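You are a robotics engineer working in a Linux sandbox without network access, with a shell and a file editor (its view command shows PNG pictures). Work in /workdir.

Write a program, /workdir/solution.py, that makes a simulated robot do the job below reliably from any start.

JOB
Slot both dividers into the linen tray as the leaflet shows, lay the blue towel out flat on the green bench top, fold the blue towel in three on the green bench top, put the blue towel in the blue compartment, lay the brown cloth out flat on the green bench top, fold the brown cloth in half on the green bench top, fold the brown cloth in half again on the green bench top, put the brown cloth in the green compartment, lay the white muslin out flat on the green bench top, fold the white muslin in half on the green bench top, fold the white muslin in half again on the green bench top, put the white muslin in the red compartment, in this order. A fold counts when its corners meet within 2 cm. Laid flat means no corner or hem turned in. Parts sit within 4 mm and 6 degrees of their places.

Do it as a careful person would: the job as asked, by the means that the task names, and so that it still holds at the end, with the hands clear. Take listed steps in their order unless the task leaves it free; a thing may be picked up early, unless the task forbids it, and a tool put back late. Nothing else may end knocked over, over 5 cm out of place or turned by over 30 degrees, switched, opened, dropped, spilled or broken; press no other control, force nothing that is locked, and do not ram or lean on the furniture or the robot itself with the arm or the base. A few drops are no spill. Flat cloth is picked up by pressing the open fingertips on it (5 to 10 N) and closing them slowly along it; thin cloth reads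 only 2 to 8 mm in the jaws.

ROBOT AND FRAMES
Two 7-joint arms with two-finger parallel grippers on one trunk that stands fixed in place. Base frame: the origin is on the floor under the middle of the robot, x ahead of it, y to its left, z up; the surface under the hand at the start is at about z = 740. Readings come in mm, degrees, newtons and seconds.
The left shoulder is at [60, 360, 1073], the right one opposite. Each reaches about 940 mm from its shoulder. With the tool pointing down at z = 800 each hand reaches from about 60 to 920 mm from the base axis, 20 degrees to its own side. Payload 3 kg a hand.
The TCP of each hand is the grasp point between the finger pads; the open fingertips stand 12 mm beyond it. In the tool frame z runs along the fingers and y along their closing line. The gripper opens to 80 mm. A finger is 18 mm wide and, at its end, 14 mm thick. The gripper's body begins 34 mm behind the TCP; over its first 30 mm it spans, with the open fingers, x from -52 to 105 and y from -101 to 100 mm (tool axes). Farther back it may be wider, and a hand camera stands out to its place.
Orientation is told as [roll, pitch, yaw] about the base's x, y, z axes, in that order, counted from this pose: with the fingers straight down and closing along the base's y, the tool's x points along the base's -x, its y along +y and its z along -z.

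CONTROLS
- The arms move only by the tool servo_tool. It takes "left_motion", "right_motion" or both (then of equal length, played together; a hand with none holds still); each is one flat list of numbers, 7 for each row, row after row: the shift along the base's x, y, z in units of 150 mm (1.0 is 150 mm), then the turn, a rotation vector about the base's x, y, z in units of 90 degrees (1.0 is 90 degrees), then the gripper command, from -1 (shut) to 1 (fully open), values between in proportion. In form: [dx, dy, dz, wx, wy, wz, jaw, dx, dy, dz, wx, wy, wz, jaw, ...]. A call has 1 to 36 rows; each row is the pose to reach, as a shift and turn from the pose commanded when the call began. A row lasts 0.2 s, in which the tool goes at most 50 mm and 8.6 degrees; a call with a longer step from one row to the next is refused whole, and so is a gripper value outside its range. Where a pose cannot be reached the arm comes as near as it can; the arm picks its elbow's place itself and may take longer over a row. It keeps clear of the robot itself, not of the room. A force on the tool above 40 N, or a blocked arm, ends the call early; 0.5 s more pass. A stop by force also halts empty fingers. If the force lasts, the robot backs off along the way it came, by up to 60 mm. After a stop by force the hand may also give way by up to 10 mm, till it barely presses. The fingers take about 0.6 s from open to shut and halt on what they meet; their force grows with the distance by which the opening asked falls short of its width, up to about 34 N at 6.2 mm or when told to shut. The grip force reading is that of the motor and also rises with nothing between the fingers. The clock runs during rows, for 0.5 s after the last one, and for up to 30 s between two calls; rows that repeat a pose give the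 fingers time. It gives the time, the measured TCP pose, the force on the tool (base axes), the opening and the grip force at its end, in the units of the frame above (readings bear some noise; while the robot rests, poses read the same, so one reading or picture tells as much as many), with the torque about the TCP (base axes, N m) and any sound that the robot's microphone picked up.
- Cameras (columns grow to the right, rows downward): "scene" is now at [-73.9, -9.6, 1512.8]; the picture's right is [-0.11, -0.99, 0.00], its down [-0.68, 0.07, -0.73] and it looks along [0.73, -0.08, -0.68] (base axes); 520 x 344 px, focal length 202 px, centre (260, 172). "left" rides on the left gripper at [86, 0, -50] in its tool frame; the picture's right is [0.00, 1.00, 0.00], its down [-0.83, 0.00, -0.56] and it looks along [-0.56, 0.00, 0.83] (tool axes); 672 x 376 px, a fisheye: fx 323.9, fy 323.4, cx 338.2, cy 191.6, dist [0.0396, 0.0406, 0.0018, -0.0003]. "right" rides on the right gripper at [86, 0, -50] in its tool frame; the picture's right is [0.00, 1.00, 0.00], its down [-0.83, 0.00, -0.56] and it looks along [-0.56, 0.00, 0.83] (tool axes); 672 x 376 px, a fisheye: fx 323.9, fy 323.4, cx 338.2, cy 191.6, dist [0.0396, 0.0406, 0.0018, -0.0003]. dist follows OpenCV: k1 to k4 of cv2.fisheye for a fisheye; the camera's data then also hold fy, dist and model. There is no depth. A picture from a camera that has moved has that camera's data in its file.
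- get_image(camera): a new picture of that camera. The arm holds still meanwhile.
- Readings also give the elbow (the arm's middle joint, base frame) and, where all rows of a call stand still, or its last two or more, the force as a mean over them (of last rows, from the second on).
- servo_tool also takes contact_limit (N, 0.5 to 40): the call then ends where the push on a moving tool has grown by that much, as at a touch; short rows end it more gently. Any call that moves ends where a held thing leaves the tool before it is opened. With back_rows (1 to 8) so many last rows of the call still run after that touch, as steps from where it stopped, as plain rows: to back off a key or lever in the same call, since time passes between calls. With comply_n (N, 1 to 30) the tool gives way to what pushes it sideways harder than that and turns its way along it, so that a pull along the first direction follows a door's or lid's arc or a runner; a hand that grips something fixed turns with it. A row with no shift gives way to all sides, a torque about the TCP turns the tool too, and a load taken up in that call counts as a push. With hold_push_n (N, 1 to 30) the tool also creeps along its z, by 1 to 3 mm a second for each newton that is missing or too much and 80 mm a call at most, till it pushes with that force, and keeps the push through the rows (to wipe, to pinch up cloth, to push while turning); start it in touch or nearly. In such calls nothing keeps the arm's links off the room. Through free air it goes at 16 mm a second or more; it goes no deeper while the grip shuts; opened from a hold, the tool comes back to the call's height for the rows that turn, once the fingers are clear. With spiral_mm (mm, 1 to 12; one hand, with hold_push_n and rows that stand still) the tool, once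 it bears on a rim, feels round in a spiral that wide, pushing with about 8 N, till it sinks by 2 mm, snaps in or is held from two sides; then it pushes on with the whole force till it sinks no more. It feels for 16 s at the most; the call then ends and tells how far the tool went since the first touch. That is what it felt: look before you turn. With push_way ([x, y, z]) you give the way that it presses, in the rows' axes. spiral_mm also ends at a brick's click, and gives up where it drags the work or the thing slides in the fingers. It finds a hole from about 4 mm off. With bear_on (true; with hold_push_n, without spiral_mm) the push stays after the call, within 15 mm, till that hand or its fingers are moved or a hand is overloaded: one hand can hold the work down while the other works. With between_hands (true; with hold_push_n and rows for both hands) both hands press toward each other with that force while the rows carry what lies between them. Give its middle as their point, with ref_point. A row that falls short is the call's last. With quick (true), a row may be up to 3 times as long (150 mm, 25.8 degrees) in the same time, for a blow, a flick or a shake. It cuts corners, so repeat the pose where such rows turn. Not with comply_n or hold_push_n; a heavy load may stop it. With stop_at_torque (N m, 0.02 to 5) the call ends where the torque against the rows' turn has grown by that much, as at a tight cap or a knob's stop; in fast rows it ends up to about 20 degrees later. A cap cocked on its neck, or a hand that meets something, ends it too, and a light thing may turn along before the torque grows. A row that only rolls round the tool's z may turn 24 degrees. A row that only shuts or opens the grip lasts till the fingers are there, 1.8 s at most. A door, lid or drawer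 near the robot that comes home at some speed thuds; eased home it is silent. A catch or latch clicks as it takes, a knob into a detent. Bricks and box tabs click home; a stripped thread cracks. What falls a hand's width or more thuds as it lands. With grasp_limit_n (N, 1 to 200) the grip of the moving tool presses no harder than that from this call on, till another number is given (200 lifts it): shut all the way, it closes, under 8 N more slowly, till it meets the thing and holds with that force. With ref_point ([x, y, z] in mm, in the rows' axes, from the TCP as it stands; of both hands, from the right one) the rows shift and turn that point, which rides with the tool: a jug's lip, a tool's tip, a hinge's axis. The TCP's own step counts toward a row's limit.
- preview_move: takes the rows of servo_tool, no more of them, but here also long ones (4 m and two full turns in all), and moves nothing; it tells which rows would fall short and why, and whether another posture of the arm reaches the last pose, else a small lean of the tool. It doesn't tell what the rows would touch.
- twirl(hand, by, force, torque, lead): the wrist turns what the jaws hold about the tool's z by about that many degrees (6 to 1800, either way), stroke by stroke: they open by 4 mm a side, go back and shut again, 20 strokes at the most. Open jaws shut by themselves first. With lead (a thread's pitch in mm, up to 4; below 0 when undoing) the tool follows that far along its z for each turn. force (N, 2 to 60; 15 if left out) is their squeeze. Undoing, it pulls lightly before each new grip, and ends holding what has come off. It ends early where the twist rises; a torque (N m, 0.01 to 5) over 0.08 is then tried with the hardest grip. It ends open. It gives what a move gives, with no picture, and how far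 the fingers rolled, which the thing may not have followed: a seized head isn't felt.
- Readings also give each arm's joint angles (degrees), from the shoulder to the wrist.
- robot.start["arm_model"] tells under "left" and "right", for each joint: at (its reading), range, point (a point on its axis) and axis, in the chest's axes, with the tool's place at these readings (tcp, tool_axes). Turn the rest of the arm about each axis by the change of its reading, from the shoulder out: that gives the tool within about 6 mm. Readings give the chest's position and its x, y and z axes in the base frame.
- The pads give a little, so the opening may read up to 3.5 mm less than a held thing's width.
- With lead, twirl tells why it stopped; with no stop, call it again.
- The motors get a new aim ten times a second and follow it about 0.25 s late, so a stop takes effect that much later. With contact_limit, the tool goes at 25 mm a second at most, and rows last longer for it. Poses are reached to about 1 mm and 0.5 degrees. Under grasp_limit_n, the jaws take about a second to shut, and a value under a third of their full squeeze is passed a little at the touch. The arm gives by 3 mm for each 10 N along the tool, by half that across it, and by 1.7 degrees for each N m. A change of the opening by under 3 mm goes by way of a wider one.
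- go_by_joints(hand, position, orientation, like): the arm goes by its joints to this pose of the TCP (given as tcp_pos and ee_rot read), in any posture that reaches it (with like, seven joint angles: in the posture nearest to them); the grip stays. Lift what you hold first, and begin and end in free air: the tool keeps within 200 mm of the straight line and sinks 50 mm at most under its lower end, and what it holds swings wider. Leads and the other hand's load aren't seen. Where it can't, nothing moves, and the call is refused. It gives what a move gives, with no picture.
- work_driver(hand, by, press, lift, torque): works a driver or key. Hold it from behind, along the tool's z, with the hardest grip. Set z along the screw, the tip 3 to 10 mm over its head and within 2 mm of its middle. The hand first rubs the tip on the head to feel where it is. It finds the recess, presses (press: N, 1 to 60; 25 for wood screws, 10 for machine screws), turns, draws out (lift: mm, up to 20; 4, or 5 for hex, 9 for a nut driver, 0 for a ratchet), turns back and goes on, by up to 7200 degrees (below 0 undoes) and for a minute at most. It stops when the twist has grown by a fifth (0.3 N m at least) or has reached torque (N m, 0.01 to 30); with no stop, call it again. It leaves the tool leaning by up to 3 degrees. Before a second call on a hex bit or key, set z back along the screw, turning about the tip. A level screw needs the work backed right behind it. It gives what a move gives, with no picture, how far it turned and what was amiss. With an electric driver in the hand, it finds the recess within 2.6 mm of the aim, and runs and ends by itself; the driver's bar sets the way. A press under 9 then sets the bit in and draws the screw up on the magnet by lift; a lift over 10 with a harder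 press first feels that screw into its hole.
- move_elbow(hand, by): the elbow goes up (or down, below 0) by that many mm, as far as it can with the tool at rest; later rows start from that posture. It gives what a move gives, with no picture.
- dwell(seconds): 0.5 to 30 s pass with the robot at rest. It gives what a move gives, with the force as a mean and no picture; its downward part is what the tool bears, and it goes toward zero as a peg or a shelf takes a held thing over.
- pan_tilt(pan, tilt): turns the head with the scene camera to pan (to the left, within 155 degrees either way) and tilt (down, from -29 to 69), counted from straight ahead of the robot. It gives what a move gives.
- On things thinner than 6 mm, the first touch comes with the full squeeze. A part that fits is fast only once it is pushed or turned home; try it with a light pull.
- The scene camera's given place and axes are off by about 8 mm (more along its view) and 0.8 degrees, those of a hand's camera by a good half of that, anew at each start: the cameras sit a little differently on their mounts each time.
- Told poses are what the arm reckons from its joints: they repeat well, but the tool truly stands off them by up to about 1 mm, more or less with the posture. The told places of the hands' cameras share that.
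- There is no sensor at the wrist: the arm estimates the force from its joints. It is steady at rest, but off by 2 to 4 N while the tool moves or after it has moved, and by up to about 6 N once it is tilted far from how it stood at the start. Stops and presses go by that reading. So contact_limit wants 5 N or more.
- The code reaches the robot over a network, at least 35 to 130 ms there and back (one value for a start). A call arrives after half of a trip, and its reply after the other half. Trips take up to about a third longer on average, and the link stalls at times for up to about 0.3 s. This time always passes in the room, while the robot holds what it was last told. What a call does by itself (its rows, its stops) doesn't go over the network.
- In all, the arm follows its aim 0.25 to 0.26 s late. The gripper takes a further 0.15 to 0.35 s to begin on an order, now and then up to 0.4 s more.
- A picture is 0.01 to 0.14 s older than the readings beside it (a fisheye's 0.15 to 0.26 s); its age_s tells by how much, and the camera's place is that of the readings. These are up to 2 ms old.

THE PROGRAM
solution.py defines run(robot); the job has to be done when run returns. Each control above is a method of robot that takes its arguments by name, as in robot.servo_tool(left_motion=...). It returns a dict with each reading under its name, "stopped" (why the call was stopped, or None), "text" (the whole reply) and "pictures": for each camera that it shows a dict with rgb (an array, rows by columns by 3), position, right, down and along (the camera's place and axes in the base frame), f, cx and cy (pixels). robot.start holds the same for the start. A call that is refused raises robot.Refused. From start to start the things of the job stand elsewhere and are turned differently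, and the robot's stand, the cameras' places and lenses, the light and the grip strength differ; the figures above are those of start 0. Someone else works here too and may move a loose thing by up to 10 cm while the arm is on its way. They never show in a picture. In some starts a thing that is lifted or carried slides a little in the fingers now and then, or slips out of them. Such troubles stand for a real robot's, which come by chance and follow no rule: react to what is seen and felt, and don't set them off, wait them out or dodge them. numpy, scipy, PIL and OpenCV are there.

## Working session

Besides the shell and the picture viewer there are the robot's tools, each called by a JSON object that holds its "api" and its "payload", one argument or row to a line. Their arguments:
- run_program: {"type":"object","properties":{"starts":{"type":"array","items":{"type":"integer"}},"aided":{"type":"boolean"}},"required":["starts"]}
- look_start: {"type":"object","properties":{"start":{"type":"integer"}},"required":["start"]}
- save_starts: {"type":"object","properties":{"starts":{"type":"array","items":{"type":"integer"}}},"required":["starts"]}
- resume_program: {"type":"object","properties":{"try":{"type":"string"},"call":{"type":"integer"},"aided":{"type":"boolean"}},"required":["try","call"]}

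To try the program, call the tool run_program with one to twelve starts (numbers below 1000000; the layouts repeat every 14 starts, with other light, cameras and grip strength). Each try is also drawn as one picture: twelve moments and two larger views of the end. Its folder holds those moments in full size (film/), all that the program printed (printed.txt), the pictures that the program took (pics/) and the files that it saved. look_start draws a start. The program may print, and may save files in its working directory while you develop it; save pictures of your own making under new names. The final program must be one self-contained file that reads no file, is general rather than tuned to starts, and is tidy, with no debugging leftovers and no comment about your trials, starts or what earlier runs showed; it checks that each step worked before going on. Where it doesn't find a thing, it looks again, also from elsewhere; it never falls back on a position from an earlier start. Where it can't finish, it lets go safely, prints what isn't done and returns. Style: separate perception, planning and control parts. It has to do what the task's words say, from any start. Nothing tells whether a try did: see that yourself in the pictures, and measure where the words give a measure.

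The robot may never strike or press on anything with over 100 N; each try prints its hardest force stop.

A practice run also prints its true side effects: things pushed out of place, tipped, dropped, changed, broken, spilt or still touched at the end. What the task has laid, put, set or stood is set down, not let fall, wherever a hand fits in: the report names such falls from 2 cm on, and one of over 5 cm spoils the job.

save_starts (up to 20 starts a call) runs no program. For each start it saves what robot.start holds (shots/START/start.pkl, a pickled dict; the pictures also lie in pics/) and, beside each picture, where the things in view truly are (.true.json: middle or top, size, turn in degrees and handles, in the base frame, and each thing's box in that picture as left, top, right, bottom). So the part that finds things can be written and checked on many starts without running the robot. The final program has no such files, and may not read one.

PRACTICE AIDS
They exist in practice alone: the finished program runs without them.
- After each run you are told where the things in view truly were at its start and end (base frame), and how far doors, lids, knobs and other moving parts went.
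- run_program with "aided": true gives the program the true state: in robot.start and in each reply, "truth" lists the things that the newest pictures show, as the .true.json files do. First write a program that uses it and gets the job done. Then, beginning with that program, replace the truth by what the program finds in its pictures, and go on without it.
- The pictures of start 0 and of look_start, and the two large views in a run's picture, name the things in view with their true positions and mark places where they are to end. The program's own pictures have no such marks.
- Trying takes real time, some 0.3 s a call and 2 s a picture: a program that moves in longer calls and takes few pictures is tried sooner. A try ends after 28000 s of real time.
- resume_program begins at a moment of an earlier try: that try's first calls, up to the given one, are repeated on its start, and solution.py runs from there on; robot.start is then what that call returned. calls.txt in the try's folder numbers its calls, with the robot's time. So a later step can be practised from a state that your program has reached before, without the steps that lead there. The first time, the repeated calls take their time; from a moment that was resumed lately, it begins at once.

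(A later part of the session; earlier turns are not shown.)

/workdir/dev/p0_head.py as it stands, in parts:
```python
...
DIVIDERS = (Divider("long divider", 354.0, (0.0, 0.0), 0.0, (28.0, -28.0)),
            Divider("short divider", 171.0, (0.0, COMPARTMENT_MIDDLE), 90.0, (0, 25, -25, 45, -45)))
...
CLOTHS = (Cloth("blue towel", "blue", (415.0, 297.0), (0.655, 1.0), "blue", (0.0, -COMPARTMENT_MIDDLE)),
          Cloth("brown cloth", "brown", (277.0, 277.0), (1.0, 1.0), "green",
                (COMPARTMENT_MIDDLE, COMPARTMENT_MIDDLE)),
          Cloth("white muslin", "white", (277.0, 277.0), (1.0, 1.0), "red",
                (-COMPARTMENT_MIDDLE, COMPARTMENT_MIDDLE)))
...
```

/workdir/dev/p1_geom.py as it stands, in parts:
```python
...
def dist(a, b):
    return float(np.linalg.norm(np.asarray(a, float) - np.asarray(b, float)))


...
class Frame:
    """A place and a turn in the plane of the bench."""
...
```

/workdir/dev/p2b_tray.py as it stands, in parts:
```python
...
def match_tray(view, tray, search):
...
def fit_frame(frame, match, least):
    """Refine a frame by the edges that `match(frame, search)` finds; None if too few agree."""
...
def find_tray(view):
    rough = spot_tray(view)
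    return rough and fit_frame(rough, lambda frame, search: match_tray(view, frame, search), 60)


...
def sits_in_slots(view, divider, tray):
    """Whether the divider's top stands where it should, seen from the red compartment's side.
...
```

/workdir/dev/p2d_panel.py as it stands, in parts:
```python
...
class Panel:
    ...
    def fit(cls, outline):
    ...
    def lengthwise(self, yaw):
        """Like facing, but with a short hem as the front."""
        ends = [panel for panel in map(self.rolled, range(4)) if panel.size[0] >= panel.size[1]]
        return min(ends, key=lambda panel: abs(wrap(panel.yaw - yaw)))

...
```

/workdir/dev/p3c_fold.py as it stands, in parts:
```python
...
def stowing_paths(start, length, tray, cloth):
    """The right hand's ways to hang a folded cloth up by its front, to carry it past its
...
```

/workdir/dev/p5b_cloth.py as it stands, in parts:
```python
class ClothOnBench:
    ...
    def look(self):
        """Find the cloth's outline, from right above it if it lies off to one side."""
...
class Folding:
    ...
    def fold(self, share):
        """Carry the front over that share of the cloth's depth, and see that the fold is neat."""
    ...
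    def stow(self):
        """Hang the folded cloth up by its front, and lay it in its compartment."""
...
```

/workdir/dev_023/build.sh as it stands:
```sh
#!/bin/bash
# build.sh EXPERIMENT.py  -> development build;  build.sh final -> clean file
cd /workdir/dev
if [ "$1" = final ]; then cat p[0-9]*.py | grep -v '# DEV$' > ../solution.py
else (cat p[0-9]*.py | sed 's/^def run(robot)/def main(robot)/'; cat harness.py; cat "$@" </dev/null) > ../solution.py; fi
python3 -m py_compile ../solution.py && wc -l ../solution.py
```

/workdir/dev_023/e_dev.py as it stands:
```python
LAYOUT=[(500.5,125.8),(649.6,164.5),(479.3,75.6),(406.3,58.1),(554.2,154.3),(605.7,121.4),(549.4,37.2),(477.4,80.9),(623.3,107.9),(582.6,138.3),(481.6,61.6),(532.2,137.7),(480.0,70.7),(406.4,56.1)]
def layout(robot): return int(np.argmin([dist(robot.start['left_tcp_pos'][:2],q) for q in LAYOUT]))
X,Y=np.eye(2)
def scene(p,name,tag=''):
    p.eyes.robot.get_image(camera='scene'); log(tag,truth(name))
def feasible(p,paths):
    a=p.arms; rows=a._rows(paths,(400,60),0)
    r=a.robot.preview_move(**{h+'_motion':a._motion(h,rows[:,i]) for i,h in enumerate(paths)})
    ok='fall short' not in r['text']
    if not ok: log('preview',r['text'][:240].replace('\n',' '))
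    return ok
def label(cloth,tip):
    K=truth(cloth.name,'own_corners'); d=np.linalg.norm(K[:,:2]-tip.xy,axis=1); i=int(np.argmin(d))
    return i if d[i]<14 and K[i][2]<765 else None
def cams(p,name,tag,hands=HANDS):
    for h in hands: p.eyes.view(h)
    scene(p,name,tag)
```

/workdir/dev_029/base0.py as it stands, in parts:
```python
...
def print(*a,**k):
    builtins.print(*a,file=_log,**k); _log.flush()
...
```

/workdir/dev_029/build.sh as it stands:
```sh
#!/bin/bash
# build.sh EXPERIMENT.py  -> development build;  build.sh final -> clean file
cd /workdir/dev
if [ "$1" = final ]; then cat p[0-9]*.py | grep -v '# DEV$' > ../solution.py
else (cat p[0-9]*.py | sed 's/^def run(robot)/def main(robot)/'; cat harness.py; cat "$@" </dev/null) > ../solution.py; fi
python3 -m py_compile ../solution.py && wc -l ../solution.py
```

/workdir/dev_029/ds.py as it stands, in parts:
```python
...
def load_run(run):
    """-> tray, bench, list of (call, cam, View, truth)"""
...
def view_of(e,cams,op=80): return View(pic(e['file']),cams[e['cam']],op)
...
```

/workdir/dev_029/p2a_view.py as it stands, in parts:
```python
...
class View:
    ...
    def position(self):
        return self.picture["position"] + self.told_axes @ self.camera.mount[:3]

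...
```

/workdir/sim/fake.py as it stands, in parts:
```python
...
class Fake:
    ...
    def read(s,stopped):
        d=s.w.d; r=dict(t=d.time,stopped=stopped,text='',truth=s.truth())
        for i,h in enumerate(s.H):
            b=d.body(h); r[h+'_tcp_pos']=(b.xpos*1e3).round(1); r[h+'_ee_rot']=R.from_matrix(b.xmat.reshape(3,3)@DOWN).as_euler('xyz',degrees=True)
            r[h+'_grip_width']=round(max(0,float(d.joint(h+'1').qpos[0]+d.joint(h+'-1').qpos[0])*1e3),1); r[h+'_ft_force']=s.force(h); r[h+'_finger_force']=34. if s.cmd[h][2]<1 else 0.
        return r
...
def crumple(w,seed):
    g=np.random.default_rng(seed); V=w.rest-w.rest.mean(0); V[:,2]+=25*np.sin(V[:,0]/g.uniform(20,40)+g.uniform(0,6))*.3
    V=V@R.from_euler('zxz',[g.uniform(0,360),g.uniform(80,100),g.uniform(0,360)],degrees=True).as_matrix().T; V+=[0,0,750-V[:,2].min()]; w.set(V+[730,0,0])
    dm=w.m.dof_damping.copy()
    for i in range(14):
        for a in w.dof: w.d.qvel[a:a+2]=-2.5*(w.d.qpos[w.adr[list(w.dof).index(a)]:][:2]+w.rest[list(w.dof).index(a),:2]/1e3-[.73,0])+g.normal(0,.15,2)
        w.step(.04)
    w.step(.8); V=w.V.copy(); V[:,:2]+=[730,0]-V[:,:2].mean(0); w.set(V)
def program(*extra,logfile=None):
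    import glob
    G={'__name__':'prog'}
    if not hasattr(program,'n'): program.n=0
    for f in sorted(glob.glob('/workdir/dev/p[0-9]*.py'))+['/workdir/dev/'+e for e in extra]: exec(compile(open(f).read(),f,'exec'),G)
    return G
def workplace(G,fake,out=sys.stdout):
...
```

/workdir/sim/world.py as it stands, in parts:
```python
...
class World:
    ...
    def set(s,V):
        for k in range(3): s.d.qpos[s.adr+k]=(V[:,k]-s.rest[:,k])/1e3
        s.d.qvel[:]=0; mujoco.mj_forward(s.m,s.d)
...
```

```bash
cd /workdir; cat > /tmp/t.py <<'EOF'
exec(open('/workdir/dev/t_sit.py').read().split('ims=[]')[0])
for run in sorted(glob.glob('runs/023_*'))+sorted(glob.glob('runs/015_start[0-3]')):
    tray,bench,cams,es=load_run(run); o=''
    for e in es:
        if e['cam']!='right' or 'long divider' not in e['truth']: continue
        v=view_of(e,cams,80)
        if abs(v.position[2]-1070)>12 or abs(v.position[1]-tray.origin[1]-160)>25 or v.position[0]>680: continue
        t=fit_frame(tray,lambda f,s:match_tray(v,f,s),60) or find_tray(v)
        t2=find_tray(v)
        for d in DIVIDERS: o+=' %d%d'%(sits_in_slots(v,d,t),abs(e['truth'][d.name]['centre'][2]-767)<2)
        o+='(%.0f,%s)'%(dist(t.origin,tray.origin),t2 and round(dist(t.origin,t2.origin)))
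        tray=t
    print(run[5:],o)
EOF
python3 /tmp/t.py; sed -n 1,200p sim/fake.py
```

```text
023_start0  00 00(11,0) 00 00(10,0) 11 00(4,0) 11 11(2,0)
023_start1  11 00(4,0) 11 11(3,0)
023_start10  11 00(4,0) 11 11(2,0)
023_start11  11 00(4,0) 11 11(4,0)
023_start2  11 00(3,0) 11 00(0,0) 11 00(1,0) 11 00(1,0) 11 00(0,0) 11 00(1,0) 11 11(2,0)
023_start3  11 00(5,0) 11 00(6,0) 11 11(2,0)
023_start4  11 00(5,0) 11 11(2,0)
023_start5  11 00(5,0) 11 11(2,0)
023_start6  11 00(4,0) 11 11(1,0)
023_start7  11 00(4,0) 11 00(6,0) 11 11(0,0)
023_start8  11 00(6,0) 11 00(0,0) 11 00(4,0) 11 11(4,0)
023_start9  00 00(0,0) 00 00(8,0) 00 00(9,0) 11 00(4,0) 11 00(0,0) 11 00(0,0) 11 11(1,0)
015_start0  11 00(2,0) 11 11(3,0)
015_start1  00 00(10,0) 00 00(9,0) 00 00(0,0) 00 00(10,0) 11 00(3,0) 11 11(3,0)
015_start2  00 00(10,0) 11 00(5,0) 11 00(0,0) 11 11(2,0)
015_start3  00 00(11,0) 00 00(7,0) 11 00(5,0) 11 00(9,0) 11 11(1,0)
"""Stand-in robot round world.py, and a loader for the program's parts."""
import sys,time,pickle,os; sys.path.insert(0,'/workdir/sim')
from world import *
import cv2
from PIL import Image
BENCH=np.array([140.,175,155])
def tinted(t,level): return np.array([(BENCH[0]+4)/(BENCH[1]+4)*np.exp(t[0]),1,(BENCH[2]+4)/(BENCH[1]+4)*np.exp(t[1])])*(level+4)-4
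COL={'blue':tinted((-.17,.41),115),'brown':tinted((.43,-.33),100),'white':tinted((.17,.04),195)}
CAMAX=np.array([[0,1,0],[-.83,0,-.56],[-.56,0,.83]]).T; CAMAX=CAMAX/np.linalg.norm(CAMAX,axis=0)
class Refused(Exception): pass
class Fake:
    Refused=Refused
    def __init__(s,w,name,colour):
        s.w,s.name,s.colour=w,name,colour; s.H=('left','right'); s.film=[]; s.rng=np.random.default_rng(0)
        s.cmd={h:(w.d.mocap_pos[i]*1e3,DOWN.copy(),80.) for i,h in enumerate(s.H)}; s.start=s.read(None); s.record=False
    def force(s,h):
        d=s.w.d; e=[i for i in range(s.w.m.neq) if s.w.m.eq_type[i]==mujoco.mjtEq.mjEQ_WELD][s.H.index(h)]
        r=np.flatnonzero((d.efc_type==0)&(d.efc_id==e)); return d.efc_force[r[:3]].copy()
    def truth(s):
        w=s.w; V=w.V; im=np.zeros((500,500),np.uint8); c=V[:,:2].mean(0)
        for t in w.tri: cv2.fillConvexPoly(im,((V[t,:2]-c+250)*16).astype(np.int32),1,8,4)
        return [dict(name=s.name,own_corners=V[w.corner].round().tolist(),centre=V.mean(0).round().tolist(),top_z=round(V[:,2].max()),lies_open=round(im.sum()/1e6/np.prod(w.size)-.012,2))]
    def read(s,stopped):
        d=s.w.d; r=dict(t=d.time,stopped=stopped,text='',truth=s.truth())
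        for i,h in enumerate(s.H):
            b=d.body(h); r[h+'_tcp_pos']=(b.xpos*1e3).round(1); r[h+'_ee_rot']=R.from_matrix(b.xmat.reshape(3,3)@DOWN).as_euler('xyz',degrees=True)
            r[h+'_grip_width']=round(max(0,float(d.joint(h+'1').qpos[0]+d.joint(h+'-1').qpos[0])*1e3),1); r[h+'_ft_force']=s.force(h); r[h+'_finger_force']=34. if s.cmd[h][2]<1 else 0.
        return r
    def preview_move(s,**k): return dict(text='')
    def servo_tool(s,quick=False,contact_limit=None,hold_push_n=None,push_way=None,**k):
        w=s.w; d=w.d; rows={h:np.reshape(k[h+'_motion'],(-1,7)) for h in s.H if h+'_motion' in k}; n=len(next(iter(rows.values())))
        base={h:(d.body(h).xpos*1e3 if np.linalg.norm(s.force(h))<2 else s.cmd[h][0].copy(),s.cmd[h][1]) for h in rows}; creep={h:0. for h in rows}; last={h:np.zeros(6) for h in rows}; F0={h:s.force(h) for h in rows}
        dt=.012; stopped=None; free=lambda: max(max(abs(d.ctrl[2*s.H.index(h)]*2e3-max(s.cmd[h][2],0)-(-6 if s.cmd[h][2]<=0 else 0)) for h in rows),0)
        def tick():
            for i,h in enumerate(s.H):
                p,A,op=s.cmd[h]; a=dt/.08; d.mocap_pos[i]+=a*(p/1e3-d.mocap_pos[i])
                q=R.from_quat(d.mocap_quat[i],scalar_first=True); d.mocap_quat[i]=(R.from_rotvec(a*(R.from_matrix(A)*q.inv()).as_rotvec())*q).as_quat(scalar_first=True)
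                d.ctrl[2*i:2*i+2]+=np.clip((op if op>0 else -6)/2e3-d.ctrl[2*i],-.06*dt,.06*dt)
            d.xfrc_applied[:]=0
            for h in s.H:
                b=d.body(h); op=d.joint(h+'1').qpos[0]*1e3
                if b.xpos[2]<.765 and s.cmd[h][2]<1 and op>5:
                    L=(w.V-b.xpos*1e3)@b.xmat.reshape(3,3); ids=w.m.flex_vertbodyid[(abs(L[:,0])<32)&(abs(L[:,1])<op-3)&(w.V[:,2]<748)]
                    d.xfrc_applied[ids,2]=w.m.body_mass[ids]*60
            s.carry(dt); w.step(dt)
            if s.record and int(d.time/.4)!=int((d.time-dt)/.4): s.snap()
        for j in range(n+1):
            goal={h:rows[h][min(j,n-1)] for h in rows}; step=max(np.linalg.norm(goal[h][:3]-last[h][:3])*150 for h in rows); turn=max((R.from_rotvec(goal[h][3:6]*np.pi/2)*R.from_rotvec(last[h][3:6]*np.pi/2).inv()).magnitude()*57.3 for h in rows)
            if step>50.1*(3 if quick else 1) or turn>8.61*(3 if quick else 1): raise Refused(f'row {j} too long {step} {turn}')
            T=.45 if j==n else max(.2,step/25 if contact_limit else 0); t=0
            if quick and min(d.body(h).xpos[2] for h in rows)>.85 and all(s.cmd[h][2]>20 for h in s.H) and abs(d.qvel[w.dof]).max()<.02: T=dt; 
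            while t<T or (step<.01 and turn<.01 and t<1.8 and free()>.5) or (hold_push_n and j==n and t<4 and any(s.force(h)[2]<hold_push_n*.8 for h in rows)):
                t+=dt; f=min(t/T,1)
                for h in rows:
                    v=last[h]+f*(goal[h][:6]-last[h])
                    if hold_push_n: creep[h]+=np.clip(2*(hold_push_n-s.force(h)[2]),-16,16)*dt
                    s.cmd[h]=(base[h][0]+v[:3]*150-[0,0,creep[h]],R.from_rotvec(v[3:6]*np.pi/2).as_matrix()@base[h][1],(goal[h][6]+1)*40)
                if T==dt:
                    for h in rows:
                        i=s.H.index(h); q=R.from_matrix(s.cmd[h][1]).as_quat(scalar_first=True); d.mocap_pos[i]=s.cmd[h][0]/1e3; d.mocap_quat[i]=q; a=w.m.jnt_qposadr[w.m.body(h).jntadr[0]]; d.qpos[a:a+3]=d.mocap_pos[i]; d.qpos[a+3:a+7]=q
                        d.ctrl[2*i:2*i+2]=s.cmd[h][2]/2e3; d.joint(h+'1').qpos=d.joint(h+'-1').qpos=s.cmd[h][2]/2e3
                tick()
                H=getattr(s,'held',{})
                if contact_limit and len(H)==2 and all(H[h][0] for h in H) and any(np.linalg.norm(w.V[a[0]]-w.V[b[0]])>np.linalg.norm(w.rest[a[0]]-w.rest[b[0]]) for a in H['left'][0] for b in H['right'][0]): stopped='taut'; break
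                if not quick and not hold_push_n and step>0.01 and j<n and any(np.linalg.norm(s.force(h))-np.linalg.norm(F0[h])>(contact_limit or 60) for h in rows) and t>.1 and (j>0 or t>.19): stopped='stopped by force'; break
            last={h:goal[h][:6] for h in rows}
            if stopped:
                for _ in range(25): tick()
                break
        return s.read(stopped)
    LAYERS=False
    def carry(s,dt):
        w=s.w; d=w.d; V=w.V; s.held=getattr(s,'held',{})
        for h in s.H:
            b=d.body(h); A=b.xmat.reshape(3,3); op=d.joint(h+'1').qpos[0]*1e3; tips=[b.xpos*1e3+A@[0,k*(op+4),12] for k in (1,-1)]; pressed=s.force(h)[2]>2.5 and b.xpos[2]<.765
            if h not in s.held and pressed:
                H=[]
                for k,t in zip((1,-1),tips):
                    r=np.linalg.norm(V[:,:2]-t[:2],axis=1); c=np.flatnonzero((r<20)&(V[:,2]<t[2]+9))
                    if not len(c): continue
                    top=c[V[c,2]>V[c,2].max()-1.0]; i=top[np.argmin(r[top])]; ids=[i]
                    if s.LAYERS:
                        for j in c[np.argsort(r[c])]:
                            if all(np.linalg.norm(w.rest[j]-w.rest[q])>42 for q in ids): ids.append(j)
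                    H+=[(j,k,(V[j]-b.xpos*1e3)@A,op) for j in ids if j not in [q[0] for q in H]]
                s.held[h]=(H,op>3)
            if h in s.held:
                H,pinching=s.held[h]; shut=s.cmd[h][2]<1
                if (not pressed and not (pinching and shut)):
                    for j,*_ in H: w.m.dof_armature[w.dof[j]:w.dof[j]+3]=0
                    del s.held[h]; continue
                for j,k,L,op0 in H:
                    f=(op-1.4)/(op0-1.4) if pinching else 1; goal=b.xpos*1e3+A@[L[0],L[1]*f+k*1.3*(1-f),L[2]]; goal[2]=max(goal[2],740.9)
                    w.m.dof_armature[w.dof[j]:w.dof[j]+3]=5.; d.qvel[w.dof[j]:w.dof[j]+3]=(goal-V[j])/1e3/dt*.8
    def snap(s): s.film.append((s.w.V.copy(),[(s.w.d.geom_xpos[g]*1e3,s.w.d.geom_xmat[g].reshape(3,3).copy(),s.w.m.geom_size[g]*1e3) for g in range(s.w.m.ngeom) if s.w.m.geom_contype[g]==2]))
    def get_image(s,camera):
        r=s.read(None)
        if camera=='scene': s.snap(); return r
        b=s.w.d.body(camera); A=b.xmat.reshape(3,3); pos=b.xpos*1e3+A@[86,0,-50]; C=A@CAMAX
        def px(P):
            q=(P-pos)@C; rad=np.maximum(np.hypot(q[...,0],q[...,1]),1e-9); a=np.arctan2(rad,q[...,2]); return q[...,:2]*(a/rad*324)[...,None]+[338,191]-.5
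        im=np.empty((752,1344,3),np.uint8); im[:]=BENCH; paint(im,s.w.V,s.w.tri,lambda P:px(P)*2+.5,pos,COL[s.colour])
        im=cv2.resize(im,(672,376),interpolation=cv2.INTER_AREA)+s.rng.normal(0,1,(376,672,3))
        r['pictures']={camera:dict(rgb=np.clip(im,0,255),position=pos,right=C[:,0],down=C[:,1],along=C[:,2],f=324.,cx=338.,cy=191.,model='fisheye',dist=[0,0,0,0])}; return r
def paint(im,V,tri,px,eye,col,wire=False,boxes=()):
    T=V[tri]; N=np.cross(T[:,1]-T[:,0],T[:,2]-T[:,0]); N/=np.linalg.norm(N,axis=1,keepdims=True)+1e-9; c=T.mean(1); front=np.sum(N*(eye-c),1)>0; N[~front]*=-1
    sh=.5+.5*np.clip(N@[-.3,.3,.9],0,1)/.9; P=(px(T)*16).astype(np.int32); key=np.linalg.norm(c-eye,axis=1) if wire else -c[:,2]
    for i in np.argsort(-key):
        cv2.fillConvexPoly(im,P[i],tuple(map(float,(col if front[i] or not wire else col[::-1])*sh[i])),8,4)
        if wire: cv2.polylines(im,[P[i]],True,tuple(map(float,col*.55)),1,cv2.LINE_AA,4)
    for p,A,z in boxes:
        K=p+np.array([[a,b,c] for a in(-1,1) for b in(-1,1) for c in(-1,1)])*z@A.T; cv2.polylines(im,[cv2.convexHull(px(K).astype(np.int32))],True,(0,0,0),1)
def sheet(path,rows,tri,size=190,span=520,elev=50):
    out=[]; e=np.radians(elev); up=np.array([np.sin(e),0,np.cos(e)]); right=np.array([0,-1.,0]); fw=np.array([np.cos(e),0,-np.sin(e)])
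    for row in rows:
        r=[]
        for V,boxes in row:
            c=(V.max(0)+V.min(0))/2; im=np.full((size,size,3),235,np.uint8); px=lambda P:np.stack([(P-c)@right,-(P-c)@up],-1)*size/span+size/2
            paint(im,V,tri,px,c-1e5*fw,COL['blue']*1.3,True,boxes); im[:,0]=im[0]=0; r.append(im)
        out.append(np.hstack(r))
    W=max(o.shape[1] for o in out); Image.fromarray(np.vstack([np.pad(o,((0,0),(0,W-o.shape[1]),(0,0))) for o in out])).save(path)
def crumple(w,seed):
    g=np.random.default_rng(seed); V=w.rest-w.rest.mean(0); V[:,2]+=25*np.sin(V[:,0]/g.uniform(20,40)+g.uniform(0,6))*.3
    V=V@R.from_euler('zxz',[g.uniform(0,360),g.uniform(80,100),g.uniform(0,360)],degrees=True).as_matrix().T; V+=[0,0,750-V[:,2].min()]; w.set(V+[730,0,0])
    dm=w.m.dof_damping.copy()
    for i in range(14):
        for a in w.dof: w.d.qvel[a:a+2]=-2.5*(w.d.qpos[w.adr[list(w.dof).index(a)]:][:2]+w.rest[list(w.dof).index(a),:2]/1e3-[.73,0])+g.normal(0,.15,2)
        w.step(.04)
    w.step(.8); V=w.V.copy(); V[:,:2]+=[730,0]-V[:,:2].mean(0); w.set(V)
def program(*extra,logfile=None):
    import glob
    G={'__name__':'prog'}
    if not hasattr(program,'n'): program.n=0
    for f in sorted(glob.glob('/workdir/dev/p[0-9]*.py'))+['/workdir/dev/'+e for e in extra]: exec(compile(open(f).read(),f,'exec'),G)
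    return G
def workplace(G,fake,out=sys.stdout):
    np.set_printoptions(precision=1,suppress=True,linewidth=220)
    G['log']=lambda *a:print(f'[{fake.w.d.time:4.0f}]',*a,file=out,flush=True)
    def truth(name,key=None):
        t=fake.truth()[0]
        return np.array(t[key]) if key else (np.array(t['own_corners']).astype(int).tolist(),float(t['lies_open']),t['top_z'])
    G['truth']=truth; p=G['Workplace'](fake); p.tray=G['Frame'](np.array([756.,-575]),0.); p.bench=G['Frame'](np.array([540.,393]),0.)
    for c in p.eyes.cameras.values(): c.bench_chroma=np.log(BENCH+4)[::2]-np.log(BENCH+4)[1]
    return p
if __name__=='__main__':
    rows=[]
    for young in (1e4,5e4,2e5):
        r=[]
        for seed in range(5): w=World(young=young); crumple(w,seed); r.append((w.V.copy(),())); print(young,Fake(w,'','blue').truth()[0]['lies_open'],w.V[:,2].max().round(),end='; ')
        rows.append(r)
    sheet('/workdir/v/m.png',rows,w.tri,elev=80,span=400)
```

```bash
cd /workdir/sim; nproc; cat > t3.py <<'EOF'
from fake import *
import traceback
G=program('e_dev.py','e_j.py'); blue=sys.argv[1]=='b'; cloth=G['CLOTHS'][0 if blue else 1]
w=World(size=(.29,.41) if blue else (.27,.27),young=5e4,solver='CG'); w.set(w.rest+[-10,-100,0]); f=Fake(w,cloth.name,cloth.colour); f.LAYERS=True; p=workplace(G,f)
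c=G['ClothOnBench'](p,cloth); p.look_at_tray=lambda q:None
if sys.argv[2]=='u':
    crumple(w,int(sys.argv[3])); w.set(w.V+[50,100,0]); G['Spreading'].MOST_MOVES=9
    try: G['Spreading'](c).run()
    except G['GiveUp'] as e: print(e)
else:
    G['Handling'].clamp=lambda s,P,f=G['Handling'].clamp:f(s,P) or True
    q=G['Panel'].fit(c.look()).lengthwise(0); F=G['Folding'](c,q)
    for s in cloth.folds[:1]:
        try: F.fold(s)
        except G['Setback'] as e: print(e)
    F.stow()
EOF
for a in "b u 4" "s u 2" "b f" "s f"; do (timeout 280 python3 t3.py $a > "/tmp/smoke_${a// /}.txt" 2>&1 &) ; done; sleep 200; tail -n 25 /tmp/smoke_*.txt | cut -c1-230
```

```text
2
==> /tmp/smoke_bf.txt <==
[   0] LOOK blue area 0.98 [721. -99.] yaw -0.0 [411.3 291.3 411.3 291.3] gaps [2.6 3.6 2.8 1.9] wavy 0 ([[575, -305, 741], [865, -305, 741], [865, 105, 741], [575, 105, 741]], 0.99, 741)
[   0] edge [338.7  47.3] turn 90.0 [15.7 64. ]
[   0] shove [15.7 64. ] 90 {'left': array([744.7, -35.3]), 'right': array([ 617.4, -162.6])}
[  12] LOOK blue area 0.24 [ 661.4 -205.5] yaw 5.7 [301.  133.8 319.9  71.3] gaps [ 1.5 33.2 18.  28.2] wavy 27 ([[733, -309, 855], [735, -202, 750], [572, -79, 743], [684, -128, 776]], 0.22, 885)
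[  12] edge [66.3 98.7] turn -5.7 [-79.2 170.5]
[  12] shove [-79.2 170.5] -6 {'right': array([ 642., -108.])}
Traceback (most recent call last):
  File "/workdir/sim/t3.py", line 14, in <module>
    try: F.fold(s)
         ~~~~~~^^^
  File "/workdir/dev/p5b_cloth.py", line 280, in fold
    self.clamp(HANDS, inset, toe)
    ~~~~~~~~~~^^^^^^^^^^^^^^^^^^^
  File "/workdir/dev/p5b_cloth.py", line 264, in clamp
    self.bring_to_edge()
    ~~~~~~~~~~~~~~~~~~^^
  File "/workdir/dev/p5b_cloth.py", line 257, in bring_to_edge
    self.see_panel(item.shove(panel.middle, shift, turn))
                   ~~~~~~~~~~^^^^^^^^^^^^^^^^^^^^^^^^^^^
  File "/workdir/dev/p5b_cloth.py", line 51, in shove
    self.look()
    ~~~~~~~~~^^
  File "/workdir/dev/p5b_cloth.py", line 38, in look
    raise GiveUp("it is not to be seen on the bench")
prog.GiveUp: it is not to be seen on the bench

==> /tmp/smoke_bu4.txt <==
[   5] LOOK blue area 0.21 [798.2  12.3] yaw -32.0 [261.  213.4 234.8 117.1] gaps [  0.7   9.2 130.1  16.2] wavy 90 ([[874, 56, 741], [739, 162, 743], [660, -1, 863], [701, 32, 817]], 0.22, 863)
[   5] tips [([634, -24], 78, 26, None), ([656, -42], 115, 7, None), ([883, 13], 118, 6, None), ([914, 49], 131, 7, None), ([742, 162], 77, 76, 1), ([745, 73], 134, 1, None), ([694, 37], 134, 4, None)]
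[   5] ACT 0.19 ('pair', [1, None], -1.0)
[  10] pinch {'left': (2.8, array([761.4, 142.5, 753.8]), -88, 0), 'right': (2.8, array([661. , -19.7, 753.8]), 52, 0)}
[  15] taut 323 [2.8, 36.2] ([[742, -215, 867], [664, -149, 929], [534, -177, 895], [623, -242, 808]], 1.33, 1532)
[  15] lay False -1.0 588
it is not to be seen on the bench

==> /tmp/smoke_sf.txt <==
[  42] edge [ 7.1 21.3] turn -3.0 [-11.    7.1]
[  42] shove [-11.    7.1] -3 {'right': array([572., -48.])}
[  48] LOOK brown area 0.95 [676.9 -39.7] yaw 1.8 [271.3 271.8 271.8 262.7] gaps [2.3 4.1 3.5 2.4] wavy 1 ([[543, -180, 741], [813, -171, 741], [804, 99, 741], [535, 90, 741]], 1.0, 741)
[  48] edge [ 6.6 15.7] turn -1.8 [-8.1  4.8]
Traceback (most recent call last):
  File "/workdir/sim/t3.py", line 16, in <module>
    F.stow()
    ~~~~~~^^
  File "/workdir/dev/p5b_cloth.py", line 305, in stow
    self.clamp(["right"], self.panel.size.min() / 2)
    ~~~~~~~~~~^^^^^^^^^^^^^^^^^^^^^^^^^^^^^^^^^^^^^^
  File "/workdir/dev/p5b_cloth.py", line 268, in clamp
    if self.hands.clamp({hand: clamp_path(hand, self.place.bench, spots[hand], BENCH_Z + 2 * self.layers, toe)
       ~~~~~~~~~~~~~~~~^^^^^^^^^^^^^^^^^^^^^^^^^^^^^^^^^^^^^^^^^^^^^^^^^^^^^^^^^^^^^^^^^^^^^^^^^^^^^^^^^^^^^^^
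  File "/workdir/sim/t3.py", line 11, in <lambda>
    G['Handling'].clamp=lambda s,P,f=G['Handling'].clamp:f(s,P) or True
                                                         ~^^^^^
  File "/workdir/dev/p4b_handling.py", line 74, in clamp
    arms.go({hand: [start.shifted((-3.0, 0.0), up=14), start] for hand, start in starts.items()}, GENTLE, 1)
    ~~~~~~~^^^^^^^^^^^^^^^^^^^^^^^^^^^^^^^^^^^^^^^^^^^^^^^^^^^^^^^^^^^^^^^^^^^^^^^^^^^^^^^^^^^^^^^^^^^^^^^^^
  File "/workdir/dev/p4a_arms.py", line 88, in go
    raise Setback(stopped)
prog.Setback: stopped by force

==> /tmp/smoke_su2.txt <==
[   3] LOOK brown area 0.23 [ 712.3 -138.2] yaw -26.0 [ 46.6 190.7 134.7 197.3] gaps [ 1.2 11.3 33.7  4.9] wavy 30 ([[716, -96, 785], [735, -114, 832], [843, -136, 801], [744, -176, 776]], 0.27, 853)
[   3] tips [([664, -172], 81, 16, None), ([703, -201], 127, 7, None), ([780, -206], 123, 7, None), ([836, -119], 48, 79, None), ([666, -8], 36, 99, None), ([623, -103], 129, 8, None)]
[   3] ACT 0.39 ('turn', -57, array([-3.8, 63.6]))
[   3] shove [-3.8 63.6] -59 {'right': array([ 750., -158.])}
it is not to be seen on the bench
```

```bash
cd /workdir/dev; pkill -f t3.py; cat > /tmp/t2.py <<'EOF'
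import glob
G={}
for f in sorted(glob.glob('/workdir/dev/p[0-9]*.py')): exec(compile(open(f).read(),f,'exec'),G)
globals().update(G)
np.set_printoptions(precision=0,suppress=True)
for off in (0,-50,100):
  tray=Frame(np.array([755.5,-574.5+off]),0.)
  for c in CLOTHS:
    L=297 if c.colour=='blue' else 140
    lift,carry,lay=stowing_paths(np.array([520.,-35]),L,tray,c)
    print(off,c.colour,' '.join(f"{p.position}{np.linalg.norm(p.lean):.0f}" for p in lift+carry+lay))
EOF
python3 /tmp/t2.py; ./build.sh e_dev.py e_j.py
```

```text
0 blue [550. -35. 888.]45 [ 683.  -35. 1111.]25 [ 941. -664. 1111.]77 [ 941. -664. 1053.]69 [ 859. -666.  980.]40 [ 770. -666.  885.]32 [ 681. -666.  794.]16 [ 607. -666.  773.]5
0 brown [534. -35. 810.]45 [597. -35. 954.]25 [ 946. -483.  954.]35 [ 946. -483.  896.]35 [ 898. -483.  867.]40 [ 856. -483.  828.]32 [ 814. -483.  794.]16 [ 784. -483.  773.]5
0 white [534. -35. 810.]45 [597. -35. 954.]25 [ 762. -483.  954.]35 [ 762. -483.  896.]35 [ 716. -483.  867.]40 [ 674. -483.  828.]32 [ 632. -483.  794.]16 [ 602. -483.  773.]5
-50 blue [550. -35. 888.]45 [ 683.  -35. 1111.]25 [ 871. -686. 1111.]35 [ 881. -690. 1053.]35 [ 859. -716.  980.]40 [ 770. -716.  885.]32 [ 681. -716.  794.]16 [ 607. -716.  773.]5
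-50 brown [534. -35. 810.]45 [597. -35. 954.]25 [ 946. -533.  954.]37 [ 946. -533.  896.]37 [ 898. -533.  867.]40 [ 856. -533.  828.]32 [ 814. -533.  794.]16 [ 784. -533.  773.]5
-50 white [534. -35. 810.]45 [597. -35. 954.]25 [ 762. -533.  954.]35 [ 762. -533.  896.]35 [ 716. -533.  867.]40 [ 674. -533.  828.]32 [ 632. -533.  794.]16 [ 602. -533.  773.]5
100 blue [550. -35. 888.]45 [ 683.  -35. 1111.]25 [ 946. -566. 1111.]47 [ 946. -566. 1053.]43 [ 859. -566.  980.]40 [ 770. -566.  885.]32 [ 681. -566.  794.]16 [ 607. -566.  773.]5
100 brown [534. -35. 810.]45 [597. -35. 954.]25 [ 946. -383.  954.]35 [ 946. -383.  896.]35 [ 898. -383.  867.]40 [ 856. -383.  828.]32 [ 814. -383.  794.]16 [ 784. -383.  773.]5
100 white [534. -35. 810.]45 [597. -35. 954.]25 [ 762. -383.  954.]35 [ 762. -383.  896.]35 [ 716. -383.  867.]40 [ 674. -383.  828.]32 [ 632. -383.  794.]16 [ 602. -383.  773.]5
2092 ../solution.py
```

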